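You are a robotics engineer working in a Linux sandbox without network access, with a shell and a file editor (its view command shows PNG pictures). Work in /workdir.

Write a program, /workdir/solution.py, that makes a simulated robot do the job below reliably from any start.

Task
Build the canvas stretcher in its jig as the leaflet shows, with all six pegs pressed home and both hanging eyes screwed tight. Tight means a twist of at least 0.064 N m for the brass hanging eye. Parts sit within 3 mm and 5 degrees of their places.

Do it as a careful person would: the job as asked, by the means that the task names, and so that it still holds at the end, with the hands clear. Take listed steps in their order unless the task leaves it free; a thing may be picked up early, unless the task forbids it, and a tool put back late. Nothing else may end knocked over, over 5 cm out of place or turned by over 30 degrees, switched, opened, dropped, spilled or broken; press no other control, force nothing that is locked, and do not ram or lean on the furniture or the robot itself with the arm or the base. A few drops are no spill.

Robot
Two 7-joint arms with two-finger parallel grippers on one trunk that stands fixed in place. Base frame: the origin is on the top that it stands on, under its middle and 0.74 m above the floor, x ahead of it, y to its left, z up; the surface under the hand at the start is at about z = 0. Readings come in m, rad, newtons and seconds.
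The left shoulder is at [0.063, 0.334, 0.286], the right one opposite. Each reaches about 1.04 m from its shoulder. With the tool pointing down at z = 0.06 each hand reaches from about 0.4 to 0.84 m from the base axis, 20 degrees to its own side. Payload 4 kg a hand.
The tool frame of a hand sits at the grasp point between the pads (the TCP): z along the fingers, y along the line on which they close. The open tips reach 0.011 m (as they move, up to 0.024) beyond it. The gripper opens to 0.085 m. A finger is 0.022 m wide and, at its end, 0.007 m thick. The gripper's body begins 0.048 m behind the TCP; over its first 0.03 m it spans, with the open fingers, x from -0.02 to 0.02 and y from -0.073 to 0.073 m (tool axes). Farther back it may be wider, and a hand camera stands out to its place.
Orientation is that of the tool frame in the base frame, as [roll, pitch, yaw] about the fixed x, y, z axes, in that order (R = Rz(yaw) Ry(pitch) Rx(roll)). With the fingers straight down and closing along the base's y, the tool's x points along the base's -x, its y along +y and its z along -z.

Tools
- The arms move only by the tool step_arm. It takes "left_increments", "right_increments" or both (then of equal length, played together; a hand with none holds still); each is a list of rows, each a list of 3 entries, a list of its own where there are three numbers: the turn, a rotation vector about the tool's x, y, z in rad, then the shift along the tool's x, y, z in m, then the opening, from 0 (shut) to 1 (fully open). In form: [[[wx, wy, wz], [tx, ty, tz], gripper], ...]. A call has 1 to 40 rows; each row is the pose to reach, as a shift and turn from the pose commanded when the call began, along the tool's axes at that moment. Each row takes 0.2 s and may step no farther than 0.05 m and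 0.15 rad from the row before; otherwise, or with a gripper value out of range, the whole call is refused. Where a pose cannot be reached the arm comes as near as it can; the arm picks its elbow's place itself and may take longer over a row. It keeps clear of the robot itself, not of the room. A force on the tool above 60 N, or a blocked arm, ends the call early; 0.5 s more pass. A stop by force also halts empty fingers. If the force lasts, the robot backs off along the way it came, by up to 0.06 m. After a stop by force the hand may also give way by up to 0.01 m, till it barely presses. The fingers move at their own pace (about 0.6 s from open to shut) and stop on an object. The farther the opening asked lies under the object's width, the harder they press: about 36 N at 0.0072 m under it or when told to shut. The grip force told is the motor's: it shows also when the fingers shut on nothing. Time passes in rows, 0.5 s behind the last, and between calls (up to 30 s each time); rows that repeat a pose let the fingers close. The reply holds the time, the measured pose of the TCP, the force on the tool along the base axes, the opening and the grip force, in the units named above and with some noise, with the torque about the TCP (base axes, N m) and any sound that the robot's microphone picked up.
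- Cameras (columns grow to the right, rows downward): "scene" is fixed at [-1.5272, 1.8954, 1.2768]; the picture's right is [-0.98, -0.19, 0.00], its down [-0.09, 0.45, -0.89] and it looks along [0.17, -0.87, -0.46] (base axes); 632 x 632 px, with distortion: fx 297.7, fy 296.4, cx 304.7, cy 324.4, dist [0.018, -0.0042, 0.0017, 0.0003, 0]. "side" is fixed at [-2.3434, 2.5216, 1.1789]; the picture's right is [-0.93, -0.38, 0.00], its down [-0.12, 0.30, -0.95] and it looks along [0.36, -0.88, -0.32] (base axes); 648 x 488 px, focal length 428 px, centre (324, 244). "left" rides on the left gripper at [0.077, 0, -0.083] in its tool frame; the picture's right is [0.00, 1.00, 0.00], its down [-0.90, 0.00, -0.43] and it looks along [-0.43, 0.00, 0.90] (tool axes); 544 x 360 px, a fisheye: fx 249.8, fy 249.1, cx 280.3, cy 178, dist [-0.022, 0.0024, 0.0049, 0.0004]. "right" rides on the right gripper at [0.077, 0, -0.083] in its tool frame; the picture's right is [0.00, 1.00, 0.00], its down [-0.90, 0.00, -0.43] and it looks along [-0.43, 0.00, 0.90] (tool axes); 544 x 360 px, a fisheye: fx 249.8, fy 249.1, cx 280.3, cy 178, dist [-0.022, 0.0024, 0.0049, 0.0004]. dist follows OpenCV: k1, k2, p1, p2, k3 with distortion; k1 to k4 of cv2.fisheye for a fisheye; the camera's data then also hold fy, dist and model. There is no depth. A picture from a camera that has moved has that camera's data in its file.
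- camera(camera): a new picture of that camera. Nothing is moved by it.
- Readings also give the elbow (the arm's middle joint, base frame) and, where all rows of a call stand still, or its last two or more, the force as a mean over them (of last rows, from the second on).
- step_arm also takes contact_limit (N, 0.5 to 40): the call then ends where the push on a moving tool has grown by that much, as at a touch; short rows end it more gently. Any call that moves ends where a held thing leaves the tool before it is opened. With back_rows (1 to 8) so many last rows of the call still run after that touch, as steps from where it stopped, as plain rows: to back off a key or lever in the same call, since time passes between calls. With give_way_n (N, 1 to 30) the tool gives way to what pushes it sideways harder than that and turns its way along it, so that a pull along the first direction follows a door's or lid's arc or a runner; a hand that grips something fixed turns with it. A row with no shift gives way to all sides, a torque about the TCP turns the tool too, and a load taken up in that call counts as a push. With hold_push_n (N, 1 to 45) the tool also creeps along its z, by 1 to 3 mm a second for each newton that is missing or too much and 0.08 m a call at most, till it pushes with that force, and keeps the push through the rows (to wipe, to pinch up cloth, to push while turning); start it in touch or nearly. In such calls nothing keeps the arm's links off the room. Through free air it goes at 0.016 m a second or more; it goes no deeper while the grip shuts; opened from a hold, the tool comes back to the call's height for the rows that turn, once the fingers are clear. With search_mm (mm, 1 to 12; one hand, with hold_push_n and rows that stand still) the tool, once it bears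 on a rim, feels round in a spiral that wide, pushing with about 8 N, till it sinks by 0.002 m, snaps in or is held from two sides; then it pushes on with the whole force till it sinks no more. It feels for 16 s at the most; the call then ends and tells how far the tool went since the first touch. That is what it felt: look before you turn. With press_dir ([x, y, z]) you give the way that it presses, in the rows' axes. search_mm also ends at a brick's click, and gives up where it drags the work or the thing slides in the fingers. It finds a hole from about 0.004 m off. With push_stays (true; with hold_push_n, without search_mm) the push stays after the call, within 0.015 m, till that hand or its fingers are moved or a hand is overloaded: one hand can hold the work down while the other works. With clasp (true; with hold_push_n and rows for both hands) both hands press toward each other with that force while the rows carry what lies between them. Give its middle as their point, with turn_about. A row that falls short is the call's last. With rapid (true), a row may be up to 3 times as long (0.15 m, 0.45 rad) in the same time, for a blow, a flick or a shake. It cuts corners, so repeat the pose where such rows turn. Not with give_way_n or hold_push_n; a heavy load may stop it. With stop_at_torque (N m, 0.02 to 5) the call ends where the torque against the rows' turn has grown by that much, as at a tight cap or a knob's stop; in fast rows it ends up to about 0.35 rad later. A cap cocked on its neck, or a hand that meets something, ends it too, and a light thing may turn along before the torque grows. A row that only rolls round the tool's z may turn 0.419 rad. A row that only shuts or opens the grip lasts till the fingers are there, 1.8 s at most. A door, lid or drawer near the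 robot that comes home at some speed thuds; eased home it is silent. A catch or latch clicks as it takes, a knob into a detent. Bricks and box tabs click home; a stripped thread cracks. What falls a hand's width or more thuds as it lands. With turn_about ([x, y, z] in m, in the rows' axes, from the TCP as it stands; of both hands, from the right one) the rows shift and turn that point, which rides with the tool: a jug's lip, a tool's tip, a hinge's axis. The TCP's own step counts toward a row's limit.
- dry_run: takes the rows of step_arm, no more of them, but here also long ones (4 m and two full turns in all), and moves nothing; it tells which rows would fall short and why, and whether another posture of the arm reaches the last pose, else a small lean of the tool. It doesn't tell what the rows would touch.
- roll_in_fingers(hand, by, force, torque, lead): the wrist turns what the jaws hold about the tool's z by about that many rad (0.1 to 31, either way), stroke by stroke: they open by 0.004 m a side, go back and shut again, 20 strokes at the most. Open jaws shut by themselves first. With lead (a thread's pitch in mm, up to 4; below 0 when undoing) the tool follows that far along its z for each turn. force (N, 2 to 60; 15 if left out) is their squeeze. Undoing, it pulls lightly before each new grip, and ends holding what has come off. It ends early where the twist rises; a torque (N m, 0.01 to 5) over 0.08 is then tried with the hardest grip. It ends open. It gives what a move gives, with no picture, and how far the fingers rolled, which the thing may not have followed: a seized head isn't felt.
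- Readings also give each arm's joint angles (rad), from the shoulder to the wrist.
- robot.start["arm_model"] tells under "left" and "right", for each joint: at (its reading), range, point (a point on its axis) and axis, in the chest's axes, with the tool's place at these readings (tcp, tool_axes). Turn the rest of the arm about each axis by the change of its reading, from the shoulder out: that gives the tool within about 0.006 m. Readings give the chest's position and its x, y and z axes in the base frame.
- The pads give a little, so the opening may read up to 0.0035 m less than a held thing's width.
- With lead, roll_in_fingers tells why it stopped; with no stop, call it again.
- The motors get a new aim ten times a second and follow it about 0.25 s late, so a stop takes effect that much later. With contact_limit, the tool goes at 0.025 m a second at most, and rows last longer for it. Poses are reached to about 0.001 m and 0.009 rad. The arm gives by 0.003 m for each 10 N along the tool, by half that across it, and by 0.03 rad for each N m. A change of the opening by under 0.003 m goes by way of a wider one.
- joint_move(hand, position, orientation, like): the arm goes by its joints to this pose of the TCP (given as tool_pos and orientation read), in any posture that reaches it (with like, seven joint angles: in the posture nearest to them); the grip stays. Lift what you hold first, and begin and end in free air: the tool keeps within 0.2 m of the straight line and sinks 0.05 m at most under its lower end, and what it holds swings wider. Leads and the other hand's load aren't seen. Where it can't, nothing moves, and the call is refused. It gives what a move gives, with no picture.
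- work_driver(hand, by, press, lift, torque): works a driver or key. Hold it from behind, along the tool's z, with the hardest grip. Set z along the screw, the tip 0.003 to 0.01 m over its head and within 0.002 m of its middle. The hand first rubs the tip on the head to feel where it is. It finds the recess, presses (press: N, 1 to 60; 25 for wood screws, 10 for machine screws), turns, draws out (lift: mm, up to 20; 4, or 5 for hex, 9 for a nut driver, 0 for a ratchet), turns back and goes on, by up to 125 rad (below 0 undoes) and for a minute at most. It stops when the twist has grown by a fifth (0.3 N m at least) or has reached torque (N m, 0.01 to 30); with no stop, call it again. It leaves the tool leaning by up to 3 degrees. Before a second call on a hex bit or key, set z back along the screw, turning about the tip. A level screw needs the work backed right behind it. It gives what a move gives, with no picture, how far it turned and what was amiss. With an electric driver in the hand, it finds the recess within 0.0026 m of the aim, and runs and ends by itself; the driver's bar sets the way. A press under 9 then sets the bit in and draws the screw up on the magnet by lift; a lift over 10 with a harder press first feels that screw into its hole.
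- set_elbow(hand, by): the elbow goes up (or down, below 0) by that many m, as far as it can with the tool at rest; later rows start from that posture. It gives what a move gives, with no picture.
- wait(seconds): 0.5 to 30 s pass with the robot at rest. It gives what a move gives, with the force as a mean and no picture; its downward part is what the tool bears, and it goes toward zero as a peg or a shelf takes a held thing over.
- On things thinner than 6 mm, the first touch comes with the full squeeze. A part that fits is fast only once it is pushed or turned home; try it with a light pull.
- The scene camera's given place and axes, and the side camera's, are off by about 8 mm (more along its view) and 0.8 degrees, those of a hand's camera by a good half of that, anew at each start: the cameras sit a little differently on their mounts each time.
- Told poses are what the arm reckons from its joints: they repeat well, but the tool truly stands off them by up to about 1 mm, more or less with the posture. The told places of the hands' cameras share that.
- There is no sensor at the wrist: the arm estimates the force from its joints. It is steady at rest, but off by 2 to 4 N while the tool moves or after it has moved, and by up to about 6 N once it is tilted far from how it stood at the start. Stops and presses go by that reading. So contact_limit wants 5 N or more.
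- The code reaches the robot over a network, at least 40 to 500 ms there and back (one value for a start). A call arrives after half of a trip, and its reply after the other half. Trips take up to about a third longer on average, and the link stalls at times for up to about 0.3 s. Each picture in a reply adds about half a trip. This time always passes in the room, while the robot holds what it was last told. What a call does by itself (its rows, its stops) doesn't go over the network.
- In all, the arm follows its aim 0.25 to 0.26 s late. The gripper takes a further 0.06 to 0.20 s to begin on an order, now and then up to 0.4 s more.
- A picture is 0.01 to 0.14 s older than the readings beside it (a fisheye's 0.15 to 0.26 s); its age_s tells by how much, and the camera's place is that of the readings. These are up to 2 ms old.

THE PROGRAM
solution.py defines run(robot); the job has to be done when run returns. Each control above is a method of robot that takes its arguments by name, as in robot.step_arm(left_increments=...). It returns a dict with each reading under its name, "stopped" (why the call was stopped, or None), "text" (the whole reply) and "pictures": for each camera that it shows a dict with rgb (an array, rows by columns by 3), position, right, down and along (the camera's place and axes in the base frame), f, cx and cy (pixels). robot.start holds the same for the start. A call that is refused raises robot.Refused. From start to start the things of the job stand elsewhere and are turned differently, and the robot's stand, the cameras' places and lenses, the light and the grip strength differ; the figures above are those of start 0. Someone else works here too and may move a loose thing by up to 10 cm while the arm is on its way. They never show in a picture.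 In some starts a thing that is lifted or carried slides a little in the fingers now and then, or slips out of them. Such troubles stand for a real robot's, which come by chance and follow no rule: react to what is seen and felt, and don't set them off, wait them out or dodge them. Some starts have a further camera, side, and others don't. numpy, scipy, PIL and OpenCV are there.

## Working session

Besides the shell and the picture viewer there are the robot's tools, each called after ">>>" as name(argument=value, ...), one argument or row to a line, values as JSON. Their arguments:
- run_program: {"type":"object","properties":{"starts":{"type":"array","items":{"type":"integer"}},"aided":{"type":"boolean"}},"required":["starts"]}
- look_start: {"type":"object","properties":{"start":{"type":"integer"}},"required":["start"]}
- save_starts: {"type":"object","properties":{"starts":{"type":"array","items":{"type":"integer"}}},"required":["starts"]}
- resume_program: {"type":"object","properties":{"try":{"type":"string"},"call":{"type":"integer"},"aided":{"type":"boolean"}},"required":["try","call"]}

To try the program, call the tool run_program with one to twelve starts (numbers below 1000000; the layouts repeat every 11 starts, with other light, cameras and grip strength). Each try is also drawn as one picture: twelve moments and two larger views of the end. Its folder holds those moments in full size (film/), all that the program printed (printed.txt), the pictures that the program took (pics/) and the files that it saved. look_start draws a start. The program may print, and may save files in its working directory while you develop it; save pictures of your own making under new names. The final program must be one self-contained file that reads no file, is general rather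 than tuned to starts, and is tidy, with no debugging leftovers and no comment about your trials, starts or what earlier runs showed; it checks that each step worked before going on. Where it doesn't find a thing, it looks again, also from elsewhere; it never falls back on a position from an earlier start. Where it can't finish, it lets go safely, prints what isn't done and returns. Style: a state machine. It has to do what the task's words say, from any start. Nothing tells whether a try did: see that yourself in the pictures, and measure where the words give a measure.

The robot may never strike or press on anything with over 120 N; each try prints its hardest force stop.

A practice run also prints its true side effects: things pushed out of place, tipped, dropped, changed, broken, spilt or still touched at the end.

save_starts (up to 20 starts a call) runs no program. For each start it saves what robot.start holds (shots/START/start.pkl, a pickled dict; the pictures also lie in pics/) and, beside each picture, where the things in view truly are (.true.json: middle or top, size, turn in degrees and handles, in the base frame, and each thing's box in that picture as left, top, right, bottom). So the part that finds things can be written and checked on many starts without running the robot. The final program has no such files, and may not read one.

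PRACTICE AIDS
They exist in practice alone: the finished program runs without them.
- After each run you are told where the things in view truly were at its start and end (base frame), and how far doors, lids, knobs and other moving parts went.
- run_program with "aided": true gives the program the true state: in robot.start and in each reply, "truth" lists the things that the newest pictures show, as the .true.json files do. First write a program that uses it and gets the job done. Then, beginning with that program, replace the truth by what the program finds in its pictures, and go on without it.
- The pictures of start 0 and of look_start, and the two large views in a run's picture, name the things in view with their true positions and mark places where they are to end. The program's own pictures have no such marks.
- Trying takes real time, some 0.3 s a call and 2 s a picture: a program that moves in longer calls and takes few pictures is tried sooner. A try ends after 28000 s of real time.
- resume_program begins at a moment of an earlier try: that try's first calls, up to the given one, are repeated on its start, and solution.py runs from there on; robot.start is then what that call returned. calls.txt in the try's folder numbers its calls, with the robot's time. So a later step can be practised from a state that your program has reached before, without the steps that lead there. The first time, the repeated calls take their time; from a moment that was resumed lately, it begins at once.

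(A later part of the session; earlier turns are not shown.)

```bash
cd /workdir; wc -l dev/s*.py; cat dev/s1_geometry.py dev/s2_arm.py
```

```text
  122 dev/s1_geometry.py
  370 dev/s2_arm.py
  211 dev/s3_camera.py
  136 dev/s4_shapes.py
  267 dev/s5_finders.py
  136 dev/s6_scene.py
  186 dev/s7_grasps.py
 1428 total
"""Builds the canvas stretcher in its jig: long bars, short bars, brace, six pegs, two hanging eyes.

The job is a state machine (class Job, at the end). It rests on three layers: a model of the arms
that plans clear paths, hand cameras that calibrate themselves, and finders that fit the shapes of
the parts to the pictures. Lengths are in metres, angles in radians, poses are 4 x 4 matrices.
"""
import itertools
from dataclasses import dataclass, field

import cv2
import numpy as np
from scipy.ndimage import gaussian_filter1d, maximum_filter
from scipy.optimize import least_squares
from scipy.spatial.transform import Rotation

# ------------------------------------------------------------------------------------- geometry

X, Y, Z = np.eye(3)
DEG = np.pi / 180


def unit(v):
    v = np.asarray(v, float)
    return v / (np.linalg.norm(v, axis=-1, keepdims=True) + 1e-12)


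def frame(origin=(0, 0, 0), axes=np.eye(3)):
    pose = np.eye(4)
    pose[:3, :3], pose[:3, 3] = axes, origin
    return pose


def turn(rotvec):
    return frame(axes=Rotation.from_rotvec(rotvec).as_matrix())


def level(x, y, z, yaw=0.0):
    return frame((x, y, z)) @ turn(yaw * Z)


def along(origin, z_axis, y_hint):
    """The frame at origin with this z axis, and its y axis as near to the hint as it can be."""
    z = unit(z_axis)
    x = unit(np.cross(y_hint, z))
    return frame(origin, np.array([x, np.cross(z, x), z]).T)


def inverse(pose):
    return frame(-pose[:3, :3].T @ pose[:3, 3], pose[:3, :3].T)


def apply(pose, points):
    return np.asarray(points, float) @ pose[:3, :3].T + pose[:3, 3]


def moved(pose, offset):
    """The pose shifted along the base axes."""
    return frame(offset) @ pose


def rotvec_of(axes):
    return Rotation.from_matrix(axes).as_rotvec()


def between(a, b, t):
    """The pose at the share t of the straight way from a to b."""
    step = inverse(a) @ b
    return a @ frame(t * step[:3, 3]) @ turn(t * rotvec_of(step[:3, :3]))


def distance(a, b):
    return float(np.linalg.norm(a[:3, 3] - b[:3, 3]))


def angle(u, v):
    return float(np.arccos(np.clip(unit(u) @ unit(v), -1, 1)))


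def heading(direction):
    return float(np.arctan2(direction[1], direction[0]))


def compass(yaw):
    return np.array([np.cos(yaw), np.sin(yaw), 0.0])


def grid(*values):
    return np.array(list(itertools.product(*values)), float)


@dataclass(eq=False)
class Box:
    pose: np.ndarray
    half: tuple

    def distance(self, points):
        """Signed distance of the points from the box."""
        out = np.abs((points - self.pose[:3, 3]) @ self.pose[:3, :3]) - self.half
        return np.linalg.norm(np.maximum(out, 0), axis=-1) + np.minimum(out.max(-1), 0)

    def hides(self, eye, points):
        """Which of the sight lines from the eye to the points pass through the box."""
        start, half = (eye - self.pose[:3, 3]) @ self.pose[:3, :3], np.array(self.half) - 0.001
        way = (points - eye) @ self.pose[:3, :3] + 1e-12
        shares = np.sort([(-half - start) / way, (half - start) / way], 0)
        enter, leave = shares[0].max(-1), shares[1].min(-1)
        return (enter < leave) & (enter < 1) & (leave > 0)

    def corners(self):
        return apply(self.pose, grid(*[(-h, h) for h in self.half]))


def slab(pose, xs, ys, zs):
    """The box that spans these ranges in the axes of the pose."""
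    spans = np.array([xs, ys, zs], float)
    return Box(pose @ frame(spans.mean(1)), np.abs(spans[:, 1] - spans[:, 0]) / 2)


class Trouble(Exception):
    """A step did not work; the state machine looks again and decides what comes next."""


# ------------------------------------------------------------------------------------- the arms

FULL_GAP = 0.085
FINGER_HALF_WIDTH = 0.011
JOINT_MARGIN = np.array([0.05, 0.05, 0.05, 0.03, 0.05, 0.04, 0.06])
LEAST_ELBOW_BEND = 0.3
COLUMN_RADIUS = 0.048
POLE = [slab(np.eye(4), (-0.2, 0.025), (-0.025, 0.025), (0, 0.9)),
        slab(np.eye(4), (-0.09, 0.078), (-0.055, 0.055), (0, 0.115))]


def tip_reach(gap):
    """How far the finger tips stand beyond the TCP: they swing forward as they close."""
    link = 0.057
    return 0.024 - link + np.sqrt(link ** 2 - (gap / 2 - 0.005) ** 2)


def finger_points(gap):
    """Points on the outside of both finger ends, in the tool frame."""
    rows = [(x, side * (gap / 2 + back * thickness), tip_reach(gap) - depth)
            for depth, thickness in ((0, 0.007), (0.004, 0.007), (0.009, 0.008), (0.015, 0.012),
                                     (0.024, 0.013), (0.034, 0.014))
            for x in np.linspace(-FINGER_HALF_WIDTH, FINGER_HALF_WIDTH, 4)
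            for back in (0, 1) for side in (-1, 1)]
    return np.array(rows)


def hand_balls(gap, tips=True):
    """The hand from its finger tips to the wrist, as rows of x, y, z, radius in the tool frame."""
    tip = tip_reach(gap)
    one_side = [(0, gap / 2 + 0.008, tip - 0.044, 0.014), (0, gap / 2 + 0.018, tip - 0.056, 0.017),
                (0, 0.044 + 0.17 * gap, -0.062, 0.019), (0, 0.05 + 0.08 * gap, -0.078, 0.019),
                (0, 0.014, -0.076, 0.03), (0.06, 0.024, -0.155, 0.026)]
    if tips:
        one_side += [(x, gap / 2 + 0.004, tip - depth, 0.006)
                     for x in (-0.006, 0.006) for depth in (0.005, 0.022)]
    balls = [(x, side * y, z, r) for x, y, z, r in one_side for side in (-1, 1)]
    balls += [(0, 0, z, 0.04) for z in np.arange(-0.12, -0.29, -0.032)]
    balls += [(-0.038, 0, -0.102, 0.027), (0.082, 0, -0.101, 0.022), (0.052, 0, -0.118, 0.012)]
    return np.array(balls)


def place_balls(poses, balls):
    return balls[:, :3] @ poses[:, :3, :3].transpose(0, 2, 1) + poses[:, None, :3, 3]


def box_clearance(centres, radii, boxes):
    """For each set of balls, the least gap to any of the boxes."""
    least = np.full(len(centres), 1.0)
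    for box in boxes:
        least = np.minimum(least, (box.distance(centres) - radii).min(1))
    return least


def ball_clearance(centres, radii, others, other_radii):
    """For each set of balls, the least gap to its (or the one) set of other balls."""
    squares = ((centres ** 2).sum(-1)[..., None] + (others ** 2).sum(-1)[..., None, :]
               - 2 * centres @ np.swapaxes(others, -1, -2))
    return (np.sqrt(np.maximum(squares, 0)) - radii[:, None] - other_radii).min((1, 2))


class Chain:
    """Kinematics of one arm; every method takes a batch of postures."""

    LINK_RADII = np.array([0.058] * 8 + [0.048] * 6)

    def __init__(self, model, chest):
        self.rest = np.array(model["at"])
        self.low, self.high = np.array(model["range"]).T + [JOINT_MARGIN, -JOINT_MARGIN]
        self.low[3] = LEAST_ELBOW_BEND
        self.points = np.array(model["point"]) + chest
        self.axes = unit(model["axis"])
        self.tool = frame(model["tcp"] + chest, Rotation.from_matrix(np.array(model["tool_axes"]).T).as_matrix())
        foot = self.points[0] * [1, 1, 0]
        self.column = foot + np.outer(np.linspace(0, self.points[1, 2], 13), Z)

    def forward(self, postures):
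        """Tool poses, and a point on and the direction of each joint's axis."""
        change = np.atleast_2d(postures) - self.rest
        poses = np.tile(np.eye(4), (len(change), 1, 1))
        points, axes = np.zeros((2, len(change), 7, 3))
        for j, (point, axis) in enumerate(zip(self.points, self.axes)):
            points[:, j] = poses[:, :3, :3] @ point + poses[:, :3, 3]
            axes[:, j] = poses[:, :3, :3] @ axis
            twist = np.zeros((4, 4))
            twist[:3, :3] = np.cross(np.eye(3), axis)
            twist[:3, 3] = np.cross(point, axis)
            a = change[:, j, None, None]
            poses = poses @ (np.eye(4) + np.sin(a) * twist + (1 - np.cos(a)) * (twist @ twist))
        return poses @ self.tool, points, axes

    def solve(self, goals, seeds, rounds=25):
        """Postures near the seeds that reach the goals, and which of them do."""
        postures = np.clip(seeds, self.low, self.high)
        for _ in range(rounds):
            poses, points, axes = self.forward(postures)
            error = np.c_[goals[:, :3, 3] - poses[:, :3, 3],
                          0.3 * rotvec_of(goals[:, :3, :3] @ poses[:, :3, :3].transpose(0, 2, 1))]
            reached = np.linalg.norm(error, axis=1) < 0.001
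            if reached.all():
                break
            slopes = np.concatenate([np.cross(axes, poses[:, None, :3, 3] - points), 0.3 * axes], 2)
            for _ in range(2):
                square = slopes.transpose(0, 2, 1) @ slopes + 1e-4 * np.eye(6)
                step = (slopes @ np.linalg.solve(square, error[..., None]))[..., 0]
                slopes[((postures >= self.high) & (step > 0)) | ((postures <= self.low) & (step < 0))] = 0
            step /= np.maximum(1, np.abs(step).max(1, keepdims=True) / 0.4)
            postures = np.clip(postures + step, self.low, self.high)
        return postures, reached

    def links(self, points):
        """Centres of the balls that stand for the upper arm and the forearm."""
        shoulder, elbow, wrist = points[:, 1, None], points[:, 3, None], points[:, 5, None]
        return np.concatenate([shoulder + np.linspace(0, 1, 8)[:, None] * (elbow - shoulder),
                               elbow + np.linspace(1 / 6, 1, 6)[:, None] * (wrist - elbow)], 1)

    def seeds(self, goals, count):
        """For each goal, rough elbow-up postures that face it, with elbow and wrist varied."""
        wrists = goals[:, :3, 3] - 0.3 * goals[:, :3, 2] - self.points[1]
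        facing = np.arctan2(wrists[:, 1], wrists[:, 0]) * np.sign(self.axes[0, 2])
        spread = np.random.default_rng(0).uniform(-1, 1, (count, 7))
        seeds = np.tile([0, 0.6, 0, 1.6, 0, 0.9, 0] + spread * [0.3, 0.3, 1.3, 0.4, 1.2, 0.7, 2.8], (len(goals), 1, 1))
        seeds[..., 0] += facing[:, None]
        return seeds


class Planner:
    """Finds postures and joint paths for one arm that keep clear of the robot and of the room."""

    TRAVEL_MARGIN = 0.012
    SELF_MARGIN = 0.008

    def __init__(self, arm, other, boxes, gap, load=None):
        """load: balls (in the tool frame) of what the hand carries."""
        self.arm, self.chain, self.boxes = arm, arm.chain, boxes
        self.tall = [box for box in boxes if box.corners()[:, 2].max() > 0.08]
        self.carrying = load is not None
        self.balls = hand_balls(gap) if load is None else np.r_[hand_balls(gap), load]
        poses, points, _ = other.chain.forward(other.resting_posture())
        other_hand = hand_balls(FULL_GAP)
        self.robot = np.r_[arm.chain.column, other.chain.column, other.chain.links(points)[0],
                           place_balls(poses, other_hand)[0]]
        self.robot_radii = np.r_[np.full(2 * len(arm.chain.column), COLUMN_RADIUS), Chain.LINK_RADII, other_hand[:, 3]]

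    def body_clearance(self, poses, points):
        """The least gap from the arm to the robot itself, and from its links to the room."""
        hand, links, radii = place_balls(poses, self.balls), self.chain.links(points), self.balls[:, 3]
        own = len(self.chain.column)
        gaps = [ball_clearance(hand, radii, self.robot, self.robot_radii),
                ball_clearance(hand, radii, links[:, :6], Chain.LINK_RADII[:6]),
                ball_clearance(links, Chain.LINK_RADII, self.robot[own:], self.robot_radii[own:]) - 0.015,
                box_clearance(np.concatenate([hand, links], 1), np.r_[radii, Chain.LINK_RADII], POLE),
                box_clearance(links, Chain.LINK_RADII, self.tall) - 0.01,
                (links[..., 2] - Chain.LINK_RADII).min(1) - 0.07]
        return np.min(gaps, 0)

    def clearance(self, postures):
        poses, points, _ = self.chain.forward(postures)
        hand, radii = place_balls(poses, self.balls), self.balls[:, 3]
        return np.min([self.body_clearance(poses, points), box_clearance(hand, radii, self.boxes),
                       (hand[..., 2] - radii).min(1)], 0)

    def hand_clearance(self, poses, gaps):
        """The least gap from the hand alone to the room and the columns, true to the finger tips."""
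        body = hand_balls(max(gaps), tips=False)
        centres, columns = place_balls(poses, body), slice(2 * len(self.chain.column))
        least = ball_clearance(centres, body[:, 3], self.robot[columns], self.robot_radii[columns]) - self.SELF_MARGIN
        tips = place_balls(poses, np.vstack([finger_points(gap) for gap in gaps]))
        for points, radii in ((tips, 0), (centres, body[:, 3] + 0.003)):
            least = np.minimum(least, (points[..., 2] - radii).min(1))
            for box in self.boxes + POLE:
                if box.distance(points[:, ::7]).min() < np.max(radii) + 0.04:
                    alive = least > 0
                    least[alive] = np.minimum(least[alive], box_clearance(points[alive], radii, [box]))
        return least

    def postures(self, starts, ends=None, near=None, count=10):
        """For each start pose, the best posture from which the tool can go straight on to the end
        pose, and its cost (infinite where there is none)."""
        near = self.arm.posture if near is None else near
        seeds = self.chain.seeds(starts, count)
        seeds[:, 0] = near
        postures, good = self.chain.solve(np.repeat(starts, count, 0), seeds.reshape(-1, 7))
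        index = np.flatnonzero(good)
        cost = np.full(len(postures), np.inf)
        if len(index):
            first = last = postures[index]
            room = self.clearance(first)
            fine = room > self.SELF_MARGIN
            if ends is not None:
                last, reached = self.chain.solve(ends[index // count], first, 12)
                poses, points, _ = self.chain.forward(last)
                room = np.minimum(room, self.body_clearance(poses, points))
                fine &= reached & (room > self.SELF_MARGIN) & (np.abs(last - first).max(1) < 0.8)
            slack = np.min([np.minimum(q - self.chain.low, self.chain.high - q) for q in (first, last)], 0)
            costs = (0.3 * np.abs(first - near).max(1) + 0.05 * np.abs(first - near).sum(1)
                     + np.exp(-slack / 0.08).sum(1) + np.exp(-room / 0.012)
                     + 0.5 * np.maximum(np.abs(first[:, [2, 4]]) - 1.6, 0).sum(1)
                     + 2 * np.maximum(0.25 - last[:, 5], 0))
            cost[index] = np.where(fine, costs, np.inf)
        best = cost.reshape(-1, count).argmin(1) + count * np.arange(len(starts))
        return postures[best], cost[best]

    def route(self, goal):
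        """Postures to pass through on the way to the goal posture, or None."""
        start = self.arm.posture
        ends = np.array([start, goal])
        end_room = np.minimum(self.clearance(ends), self.TRAVEL_MARGIN) - 0.002
        end_heights = self.chain.forward(ends)[0][:, 2, 3]

        def clear(a, b, ceiling=1.0):
            way = np.linspace(a, b, int(np.abs(b - a).max() / 0.025) + 2)
            away = np.abs(way[:, None] - ends).max(2)
            needed = np.minimum(self.TRAVEL_MARGIN, (end_room + 0.03 * away).min(1))
            tool = self.chain.forward(way)[0][:, :3, 3]
            sag = min(tool[0, 2], tool[-1, 2]) - tool[:, 2].min()
            bow = np.linalg.norm(tool - np.linspace(tool[0], tool[-1], len(tool)), axis=1).max()
            return (sag < 0.04 and bow < 0.15 and tool[:, 2].max() < ceiling
                    and (self.clearance(way) > needed).all())

        for rise in (0.03, 0.07, 0.15) if self.carrying else (1.0,):
            ceiling = end_heights.max() + rise
            if clear(start, goal, ceiling):
                return [goal]
            for path in self.bowed_paths(start, goal, min(rise, 0.12) - 0.015):
                if all(clear(a, b, ceiling) for a, b in zip(path, path[1:])):
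                    return self.shortened(path, lambda a, b: clear(a, b, ceiling))
        path = self.random_path(start, goal, clear)
        return path and self.shortened(path, clear)

    def bowed_paths(self, start, goal, rise):
        """Paths on which the tool keeps its attitude and bows up and aside from the straight line."""
        a, b = self.chain.forward([start, goal])[0]
        shares = np.linspace(0, 1, int(max(np.abs(goal - start).max() / 0.35, distance(a, b) / 0.08)) + 3)[1:-1]
        seeds = start + np.outer(shares, goal - start)
        swung = self.chain.forward(seeds)[0]
        aside = np.cross(Z, unit((b - a)[:3, 3] * [1, 1, 0]))
        for offset, up in itertools.product((0, 0.06, -0.06, 0.13, -0.13, 0.2, -0.2), (rise / 2, rise)):
            goals = [along((1 - t) * a[:3, 3] + t * b[:3, 3] + np.sin(np.pi * t) * offset * aside + up * Z,
                           (1 - t) * a[:3, 2] + t * b[:3, 2], pose[:3, 1]) for t, pose in zip(shares, swung)]
            postures, reached = self.chain.solve(np.array(goals), seeds, 15)
            path = [start, *postures[reached], goal]
            if np.abs(np.diff(path, axis=0)).max() < 1.2:
                yield path

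    def random_path(self, start, goal, clear):
        """Two trees of postures grow from both ends until they meet."""
        rng = np.random.default_rng(1)
        trees = [[[start]], [[goal]]]
        for attempt in range(400):
            middle = start + rng.random() * (goal - start)
            target = np.clip(middle + rng.normal(0, 0.3 + attempt / 400, 7), self.chain.low, self.chain.high)
            tips = []
            for tree in trees[::1 if attempt % 2 else -1]:
                branch = min(tree, key=lambda path: np.linalg.norm(path[-1] - target))
                while (step := np.abs(target - branch[-1]).max()) > 1e-9:
                    following = branch[-1] + (target - branch[-1]) * min(1, 0.5 / step)
                    if not clear(branch[-1], following):
                        break
                    branch = branch + [following]
                    tree.append(branch)
                target = branch[-1]
                tips.append(branch)
            if np.allclose(tips[0][-1], tips[1][-1]):
                from_start, from_goal = tips[::1 if attempt % 2 else -1]
                return from_start + from_goal[-2::-1]
        return None

    @staticmethod
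    def shortened(path, clear):
        """The path without its start and without the postures that it can do without."""
        kept, i = [], 0
        while i < len(path) - 1:
            i = next(j for j in range(len(path) - 1, i, -1) if j == i + 1 or clear(path[i], path[j]))
            kept.append(path[i])
        return kept


class Arm:
    """One arm with its gripper and camera: sends the calls and keeps track of what was commanded."""

    def __init__(self, robot, name, readings):
        self.robot, self.name, self.readings = robot, name, readings
        self.chain = Chain(robot.start["arm_model"][name], np.array(robot.start["chest position"]))
        self.aim = self.pose
        self.opening = self.gap
        self.camera_fix, self.cast = np.zeros(6), None
        self.park = None

    @property
    def pose(self):
        axes = Rotation.from_euler("xyz", self.readings[self.name + "_orientation"]).as_matrix()
        return frame(self.readings[self.name + "_tool_pos"], axes)

    @property
    def posture(self):
        return np.array(self.readings[self.name + "_joint angles"])

    @property
    def gap(self):
        return self.readings[self.name + "_finger_gap"]

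    @property
    def force(self):
        return np.array(self.readings[self.name + "_ft_force"])

    def resting_posture(self):
        return self.posture if self.park is None else self.park

    def call(self, control, **arguments):
        try:
            reply = getattr(self.robot, control)(**arguments)
        except self.robot.Refused as refusal:
            raise Trouble(f"{control} was refused: {refusal}") from None
        self.readings.update(reply)
        return reply

    def rows(self, goals, step, rest):
        rows, last = [], self.aim
        for goal in goals:
            swing = np.linalg.norm(rotvec_of((inverse(last) @ goal)[:3, :3]))
            count = int(max(distance(last, goal) / step, swing / 0.12)) + 1
            for share in np.arange(1, count + 1) / count:
                row = inverse(self.aim) @ between(last, goal, share)
                rows.append([rotvec_of(row[:3, :3]).tolist(), row[:3, 3].tolist(),
                             float(np.clip(self.opening / FULL_GAP, 0, 1))])
            last = goal
        return {self.name + "_increments": rows + rows[-1:] * rest}

    def can_go(self, *goals):
        return "fall short" not in self.call("dry_run", **self.rows(goals, 0.02, 0))["text"]

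    def go(self, *goals, step=0.02, rest=0, **options):
        """Straight through the goals. Returns the reply, whose 'stopped' tells of a touch."""
        reply = self.call("step_arm", **self.rows(goals, step, rest), **options)
        followed = not (reply["stopped"] or "hold_push_n" in options or "out of reach" in reply["text"])
        self.aim = goals[-1] if followed else self.pose
        return reply

    def settle(self, goal, within=0.0004, swing=0.004, tries=3):
        """Goes to the goal and takes up what the joints leave over."""
        self.go(goal, rest=1)
        for _ in range(tries):
            error = inverse(self.pose) @ goal
            if np.linalg.norm(error[:3, 3]) < within and np.linalg.norm(rotvec_of(error[:3, :3])) < swing:
                break
            self.go(between(self.aim, self.aim @ error, 0.7), rest=1)

    def set_gap(self, gap):
        self.opening = gap
        return self.go(self.aim)

    def swing(self, posture, pose=None):
        """By the joints to the posture, or to the pose in the posture nearest to it."""
        pose = self.chain.forward(posture)[0][0] if pose is None else pose
        reply = self.call("joint_move", hand=self.name, position=pose[:3, 3].tolist(), like=posture.tolist(),
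                          orientation=Rotation.from_matrix(pose[:3, :3]).as_euler("xyz").tolist())
        self.aim = self.pose if reply["stopped"] else pose
        if reply["stopped"]:
            raise Trouble(reply["stopped"])

    def travel(self, planner, posture, pose=None):
        path = planner.route(posture)
        if not path:
            raise Trouble(f"no clear path for the {self.name} arm")
        for waypoint in path[:-1]:
            self.swing(waypoint)
        self.swing(path[-1], pose)
```

```bash
cd /workdir; cat dev/s3_camera.py dev/s4_shapes.py
```

```text
# ------------------------------------------------------------------------------------- pictures

MOUNT = along((0.077, 0, -0.083), (-0.43, 0, 0.903), Y) @ turn(np.pi / 2 * Z)
LENS_FIELD = 59 * DEG
BENCH_TINT = (-0.06, 0.13)


def ramp(values, low, high):
    return np.clip((values - low) / (high - low), 0, 1)


def viewpoint(target, reach, yaw, slant):
    """The tool pose whose camera looks at the target from this far, slanted from straight down."""
    attitude = turn(yaw * Z) @ turn((25.5 * DEG - slant) * Y) @ turn(np.pi * Y)
    camera = attitude @ MOUNT
    return moved(attitude, target - reach * camera[:3, 2] - camera[:3, 3])


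def colour_cast(tints):
    """The tint that grey has in a camera's pictures, told by the green bench top."""
    green = tints[:, 1] - 3 * tints[:, 0]
    bench = np.median(tints[green > np.percentile(green, 85)], 0)
    for _ in range(5):
        bench = np.median(tints[np.linalg.norm(tints - bench, axis=1) < 0.05], 0)
    return bench - np.float32(BENCH_TINT)


def disc(width):
    return cv2.getStructuringElement(cv2.MORPH_ELLIPSE, (width, width))


def matte(rgb, rough):
    """A rough mask made true to the picture: a pixel on its rim is a mix of the colours on both sides."""
    core = cv2.morphologyEx(np.float32(rough > 0.5), cv2.MORPH_OPEN, disc(3))
    near = cv2.dilate(core, disc(7))
    inner, outer = (cv2.GaussianBlur(rgb * weights[..., None], (13, 13), 1.3)
                    / (cv2.GaussianBlur(weights, (13, 13), 1.3)[..., None] + 1e-12)
                    for weights in (cv2.GaussianBlur(core, (7, 7), 1.3) ** 6, 1 - near))
    share = ((rgb - outer) * (inner - outer)).sum(-1) / (((inner - outer) ** 2).sum(-1) + 1)
    redder = np.log((rgb[..., 0] + 8) / (rgb[..., 1] + 8) * (outer[..., 1] + 8) / (outer[..., 0] + 8))
    return np.maximum(near * np.clip(share, 0, ramp(redder, 0.02, 0.15)), cv2.erode(core, disc(5)))


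def material_maps(rgb, light, tints):
    """How much each pixel looks like each material. Tints are log(red / green), log(green / blue)."""
    red, yellow = tints[..., 0], tints[..., 1]
    peg = ramp(np.minimum(red - 0.6 * yellow - 0.11, red - 0.2), -0.04, 0.04)
    glare = ramp(light, 5.45, 5.53)
    grey = ramp(np.hypot(red, yellow - 0.02), 0.11, 0.06)
    gold = cv2.GaussianBlur(yellow + 0.3 * red, (0, 0), 0.6)
    thin_gold = cv2.morphologyEx(gold, cv2.MORPH_TOPHAT, disc(13))
    return {"wood": np.maximum(ramp(np.minimum(red + 0.02, yellow - 0.16), -0.02, 0.03) * (1 - peg), glare),
            "plate": grey * (1 - glare), "paper": ramp(red - yellow, -0.13, -0.07) * ramp(light, 4.3, 4.7),
            "bright": np.exp(light - 5), "green": -5 * red, "peg": matte(np.float32(rgb), peg),
            "brass": ramp(thin_gold, 0.04, 0.24) * (1 - cv2.dilate(peg, np.ones((3, 3))))}


class View:
    """One picture of a hand's fisheye camera, with the place that it was taken from."""

    def __init__(self, picture, arm, blockers):
        """blockers: balls (x, y, z, radius in the base frame) that stand for the robot's body."""
        self.rgb, self.tool, self.gap = picture["rgb"], arm.pose, arm.gap
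        self.focal, self.middle = np.array([picture["f"], picture["fy"]]), np.array([picture["cx"], picture["cy"]])
        self.lens = np.r_[picture["dist"][::-1], 1]
        axes = Rotation.from_matrix(np.array([picture[key] for key in ("right", "down", "along")]).T)
        self.told = frame(picture["position"], axes.as_matrix())
        self.correct(arm.camera_fix)
        self.free = self.free_pixels(blockers)
        logs = np.log(cv2.GaussianBlur(self.rgb.astype(np.float32), (0, 0), 0.6) + 8)
        self.light = logs[..., :2].mean(2)
        if arm.cast is None:
            arm.cast = colour_cast(-np.diff(logs)[self.free > 0])
        self.maps = material_maps(self.rgb, self.light, -np.diff(logs) - arm.cast)

    def correct(self, fix):
        self.pose = self.told @ frame(fix[:3]) @ turn(fix[3:])
        self.eye = self.pose[:3, 3]

    def project(self, points):
        local = (points - self.eye) @ self.pose[:3, :3]
        aside = np.hypot(local[..., 0], local[..., 1]) + 1e-12
        off_axis = np.minimum(np.arctan2(aside, local[..., 2]), 1.5)
        spread = off_axis * np.polyval(self.lens, off_axis ** 2) / aside
        return local[..., :2] * spread[..., None] * self.focal + self.middle

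    def rays(self, pixels):
        flat = (pixels - self.middle) / self.focal
        spread = off_axis = np.linalg.norm(flat, axis=-1, keepdims=True) + 1e-12
        for _ in range(6):
            off_axis = spread / np.polyval(self.lens, np.minimum(off_axis, 1.5) ** 2)
        return np.concatenate([flat * np.sin(off_axis) / spread, np.cos(off_axis)], -1) @ self.pose[:3, :3].T

    def sample(self, image, points):
        """The image's values at these points, which come as an array of rows by columns by 3."""
        pixels = self.project(points).astype(np.float32)
        return cv2.remap(image, pixels[..., 0], pixels[..., 1], cv2.INTER_LINEAR)

    def slopes(self, pose, points):
        """Pixels of points that are given in the pose's axes, and how a small shift and turn of the pose moves them."""
        nudges = np.concatenate([np.broadcast_to(np.eye(3), (len(points), 3, 3)), np.cross(np.eye(3), points[:, None])], 1)
        pixels = self.project(apply(pose, points))
        return pixels, (self.project(apply(pose, points[:, None] + 1e-5 * nudges)) - pixels[:, None]) / 1e-5

    def shows(self, points, boxes=()):
        """Which of the points are in the picture, with neither the robot nor a box in front of them."""
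        return (self.sample(self.free, points[None])[0] > 0.99) & ~self.hidden(points, boxes)

    def hidden(self, points, boxes):
        return np.any([np.zeros(points.shape[:-1], bool)] + [box.hides(self.eye, points) for box in boxes], 0)

    def free_pixels(self, blockers):
        """1 where the picture shows the room, 0 where it shows the robot or the lens's rim."""
        free = np.zeros(self.rgb.shape[:2], np.uint8)
        cv2.circle(free, np.int32(self.middle), int(LENS_FIELD * self.focal[0]), 1, -1)
        tip = tip_reach(self.gap)
        for side in (-1, 1):
            inner = side * self.gap / 2
            links = [slab(self.tool, (-0.0115, 0.0115), (inner, inner + side * 0.009), (tip - 0.04, tip)),
                     slab(self.tool, (-0.014, 0.014), (inner + side * 0.004, inner + side * 0.015), (tip - 0.05, tip - 0.012)),
                     slab(self.tool, (-0.02, 0.02), (inner - side * 0.002, side * 0.07), (tip - 0.075, tip - 0.04)),
                     slab(self.tool, (-0.03, 0.03), (0, side * 0.07), (-0.08, -0.06))]
            for link in links:
                cv2.fillConvexPoly(free, cv2.convexHull(np.int32(self.project(link.corners()))), 0)
        rim = np.array([compass(yaw) for yaw in np.arange(0, 360, 30) * DEG])
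        for *centre, radius in blockers:
            away = centre - self.eye
            if angle(away, self.pose[:3, 2]) < LENS_FIELD + np.arcsin(min(1, radius / np.linalg.norm(away))):
                outline = apply(along(centre, away, self.pose[:3, 0] + 1e-3), radius * rim)
                cv2.fillConvexPoly(free, cv2.convexHull(np.int32(self.project(outline))), 0)
        return cv2.erode(free, np.ones((5, 5)), borderValue=0).astype(np.float32)


def floor_points(low, high, height, cell):
    """A level grid of points; its rows run along x, its columns along y."""
    xs, ys = np.meshgrid(np.arange(low[0], high[0], cell), np.arange(low[1], high[1], cell), indexing="ij")
    return np.dstack([xs, ys, np.full_like(xs, height)])


def track_texture(views):
    """Spots on the bench that three or more of the views show: their pixels in each view, or NaN."""
    spots = np.array([view.eye - view.pose[:3, 2] * view.eye[2] / view.pose[2, 2] for view in views])
    points = floor_points(spots.min(0) - 0.12, spots.max(0) + 0.12, 0.006, 0.001)
    maps, masks = [], []
    for view in views:
        light = view.sample(view.light, points)
        detail = cv2.GaussianBlur(light, (0, 0), 0.8) - cv2.GaussianBlur(light, (0, 0), 8)
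        maps.append(np.uint8(np.clip(128 + 300 * detail, 0, 255)))
        usable = (view.sample(view.free, points) > 0.99) & (unit(view.eye - points)[..., 2] > 0.6)
        masks.append(cv2.erode(np.uint8(usable), np.ones((19, 19)), borderValue=0))
    tracks, flow = [], dict(winSize=(15, 15), maxLevel=2)
    for first, mask in zip(maps, masks):
        corners = cv2.goodFeaturesToTrack(first, 200, 0.01, 12, mask=mask, blockSize=7)
        if corners is None:
            continue
        pixels = []
        for view, other, usable in zip(views, maps, masks):
            there = cv2.calcOpticalFlowPyrLK(first, other, corners, None, **flow)[0]
            back = cv2.calcOpticalFlowPyrLK(other, first, there, None, **flow)[0]
            cells = there[:, 0, ::-1]
            good = usable[tuple(np.clip(np.int32(cells), 0, np.array(usable.shape) - 1).T)] > 0
            good &= np.linalg.norm(back - corners, axis=2)[:, 0] < 0.5
            found = view.project(points[0, 0] + 0.001 * cells @ np.eye(3)[:2])
            pixels.append(np.where(good[:, None], found, np.nan))
        tracks.append(pixels)
    tracks = np.concatenate(tracks, 1) if tracks else np.zeros((len(views), 0, 2))
    return tracks[:, np.isfinite(tracks[..., 0]).sum(0) >= 3]


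def meeting_points(eyes, rays, weights):
    """For each column of rays (views by points by 3), the point that is nearest to them all."""
    across = (np.eye(3) - rays[..., None] * rays[..., None, :]) * weights[..., None, None]
    pull = np.einsum("vnij,vj->ni", across, eyes)
    return np.linalg.solve(across.sum(0) + 1e-9 * np.eye(3), pull[..., None])[..., 0]


def calibrate(views, fix):
    """How the camera truly sits on its mount: the shift and turn that make the views agree with
    each other and with the bench top at z = 0. None if they show too little to tell."""
    for first_scale in (3, 1):
        tracks = track_texture(views)
        weights = seen = np.isfinite(tracks[..., 0]) * 1.0
        if len(seen[0]) < 60:
            return None
        local = [view.rays(np.nan_to_num(pixels)) @ view.pose[:3, :3] for view, pixels in zip(views, tracks)]

        def misses(fix):
            for view in views:
                view.correct(fix)
            eyes = np.array([view.eye for view in views])
            rays = np.array([ray @ view.pose[:3, :3].T for view, ray in zip(views, local)])
            points = meeting_points(eyes, rays, weights)
            return (unit(points - eyes[:, None]) - rays) * views[0].focal[0], points[:, 2]

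        def residuals(fix):
            errors, heights = misses(fix)
            return np.r_[(errors * np.sqrt(weights)[..., None]).ravel(), 150 * heights * on_bench, fix * 100]

        on_bench = 0
        for scale in (first_scale, 1, 0.7, 0.5, 0.5):
            fix = least_squares(residuals, fix, x_scale=0.001, max_nfev=4).x
            errors, heights = misses(fix)
            weights = seen / (1 + (errors ** 2).sum(-1) / scale ** 2) ** 2
            agreed = weights.sum(0) > 1.8
            if agreed.sum() < 40:
                return None
            lowest = heights[agreed & (heights < np.percentile(heights[agreed], 20) + 0.003)]
            on_bench = agreed & (np.abs(heights - np.median(lowest)) < 0.002) & (first_scale == 1)
    return fix


# ------------------------------------------------------------------------------------- the parts

BAR_HEIGHT, PLATE_TOP, FENCE_TOP = 0.018, 0.017, 0.025
FRAME_TOP = PLATE_TOP + BAR_HEIGHT
SPAN_X, SPAN_Y = 0.0985, 0.1365
HOLE_RADIUS, PILOT_RADIUS = 0.005, 0.002


def edge(start, end, height, drop=0.0):
    """Samples of a level edge whose face lies on its left: rows of point, outward direction, and
    how far the wall below the edge drops if that wall has the face's colour."""
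    start, end = np.array([*start, height]), np.array([*end, height])
    count = int(np.linalg.norm(end - start) / 0.009) + 2
    shares = (np.arange(count) + 1) / (count + 1)
    return np.c_[start + np.outer(shares, end - start), np.tile([*np.cross(unit(end - start), Z), drop], (count, 1))]


def rectangle(xs, ys, height, drop=0.0):
    corners = [(xs[0], ys[0]), (xs[1], ys[0]), (xs[1], ys[1]), (xs[0], ys[1])]
    return np.vstack([edge(corners[i - 1], corners[i], height, drop) for i in range(4)])


def rim(x, y, height, radius):
    ring = np.array([compass(yaw) for yaw in np.arange(0, 360, 22.5) * DEG])
    return np.c_[[x, y, height] + radius * ring, -ring, np.zeros(len(ring))]


def framed(xs, ys, band):
    """A pattern for the coarse search: the material inside the rectangle, none in a band round it."""
    before, after = np.array([-band, -0.003]), np.array([0.003, band])
    return [(*xs, *ys, 1.0), (*(xs[0] + before), *ys, -0.15), (*(xs[1] + after), *ys, -0.15),
            (*xs, *(ys[0] + before), -0.3), (*xs, *(ys[1] + after), -0.3)]


@dataclass(eq=False)
class Kind:
    """The shape of a thing in its own axes."""
    name: str
    material: str
    solids: list = field(default_factory=list)      # x, y and z ranges of the boxes that hold it
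    pattern: list = None                            # x range, y range and weight of patches, from above
    outline: np.ndarray = None                      # samples of its edges
    balls: np.ndarray = None                        # balls that fill it; a small part's tip is its origin
    hold: float = 0.0                               # how far from its tip a small part is gripped
    width: float = 0.0                              # its width between the jaws

    @property
    def size(self):
        return np.ptp(self.solids[0], axis=1)


def bar_kind(name, length, width, holes, notches=()):
    x, y = length / 2, width / 2
    stops = [-x, *notches, x]
    heights = itertools.cycle([BAR_HEIGHT / 2, BAR_HEIGHT] if notches else [BAR_HEIGHT])
    spans = list(zip(stops, stops[1:], heights))
    edges = [edge((a, -y), (b, -y), z) for a, b, z in spans] + [edge((b, y), (a, y), z) for a, b, z in spans]
    edges += [edge((x, -y), (x, y), spans[0][2]), edge((-x, y), (-x, -y), spans[0][2])]
    edges += [rim(at, 0, spans[0][2], radius) for at, radius in holes]
    balls = grid(np.linspace(0.008 - x, x - 0.008, 14), (0.008 - y, y - 0.008), [BAR_HEIGHT / 2], [0.011])
    return Kind(name, "wood", [((-x, x), (-y, y), (0, BAR_HEIGHT))], framed((-x, x), (-y, y), 0.012),
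                np.vstack(edges), balls, width=width)


def jig_kind():
    fences = [((0.1153, 0.1288), (0.104, 0.1669)), ((0.06, 0.1288), (0.1534, 0.1669)), ((0.07, 0.0817), (0.0706, 0.095))]
    drop = FENCE_TOP - PLATE_TOP
    corner = [(0.1288, 0.104), (0.1153, 0.104), (0.1153, 0.1534), (0.06, 0.1534), (0.06, 0.1669)]
    quarter = np.vstack([rectangle(*fences[2], FENCE_TOP, drop)]
                        + [edge(b, a, FENCE_TOP, drop) for a, b in zip(corner, corner[1:])])
    signs = grid((-1, 1), (-1, 1))
    solids = [((-0.132, 0.132), (-0.17, 0.17), (0, PLATE_TOP))]
    solids += [(sx * np.array(xs), sy * np.array(ys), (0, FENCE_TOP)) for sx, sy in signs for xs, ys in fences]
    pattern = [(*sorted(xs), *sorted(ys), -0.04) for xs, ys, _ in solids[1:]]
    pattern += [(*patch[:4], patch[4] if patch[4] > 0 else patch[4] / 2) for patch in framed(*solids[0][:2], 0.018)]
    return Kind("jig", "plate", solids, pattern, np.vstack([quarter * [sx, sy, 1, sx, sy, 1, 1] for sx, sy in signs]))


def peg_board_kind():
    block, top = ((-0.11, 0.11), (-0.05, 0.05)), 0.026
    holes = [rim(x, y, top, 0.0025 if x > 0.05 else 0.0055) for x in (-0.085, -0.035, 0.015, 0.085) for y in (-0.025, 0.025)]
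    return Kind("peg board", "wood", [(*block, (0, top)), ((-0.12, 0.14), (-0.06, 0.19), (0, 0.006))],
                framed(*block, 0.015), np.vstack([rectangle(*block, top), *holes]))


def ring_of_balls(radius, height, ball, count):
    return [(*(radius * compass(yaw))[:2], height, ball) for yaw in np.arange(count) * 2 * np.pi / count]


def peg_kind():
    balls = [(0, 0, z, 0.00475) for z in np.arange(0.006, 0.018, 0.0028)] + ring_of_balls(0.0018, 0.0022, 0.0022, 6)
    for z, ball in ((0.018, 0.002), (0.0208, 0.003), (0.0237, 0.003), (0.0265, 0.002)):
        balls += ring_of_balls(0.008 - ball, z, ball, 14)
    return Kind("peg", "peg", [((-0.008, 0.008), (-0.008, 0.008), (0, 0.0285))],
                balls=np.array(balls + [(0, 0, 0.0223, 0.0062)]), hold=0.0223, width=0.016)


def eye_kind():
    balls = [(0, 0, z, 0.0018) for z in np.arange(0.0018, 0.017, 0.0018)] + ring_of_balls(0.0035, 0.0145, 0.0015, 10)
    balls += [(x, 0, 0.027 + y, r) for x, y, _, r in ring_of_balls(0.0093, 0, 0.0017, 32)]
    return Kind("eye", "brass", [((-0.011, 0.011), (-0.003, 0.003), (0, 0.038))],
                balls=np.array(balls), hold=0.027, width=0.022)


END_HOLES = [(-SPAN_X, HOLE_RADIUS), (SPAN_X, HOLE_RADIUS)]
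LONG_BAR = bar_kind("long bar", 0.305, 0.032, [(x, HOLE_RADIUS) for x in (-SPAN_Y, 0, SPAN_Y)], (-0.1205, -0.012, 0.012, 0.1205))
SHORT_BAR = bar_kind("short bar", 0.229, 0.032, END_HOLES + [(0, PILOT_RADIUS)])
BRACE = bar_kind("brace", 0.229, 0.024, END_HOLES)
JIG, PEG_BOARD, PEG, EYE = jig_kind(), peg_board_kind(), peg_kind(), eye_kind()
LEAFLET = Kind("leaflet", "paper", pattern=[(0, 0.018, -0.21, 0.21, 1), (-0.025, 0, -0.24, 0.24, -1),
                                            (0, 0.009, -0.24, -0.21, -0.1), (0, 0.009, 0.21, 0.24, -0.1)])


@dataclass(eq=False)
class Thing:
    kind: Kind
    pose: np.ndarray
    quality: float = 1.0

    @property
    def boxes(self):
        return [slab(self.pose, *spans) for spans in self.kind.solids]

    @property
    def centre(self):
        return apply(self.pose, np.mean(self.kind.solids[0], 1))


    @property
    def balls(self):
        return np.c_[apply(self.pose, self.kind.balls[:, :3]), self.kind.balls[:, 3]]

    def carried(self, pose):
        """The thing in the base frame, if its own pose is given in the axes of this pose."""
        return Thing(self.kind, pose @ self.pose, self.quality)
```

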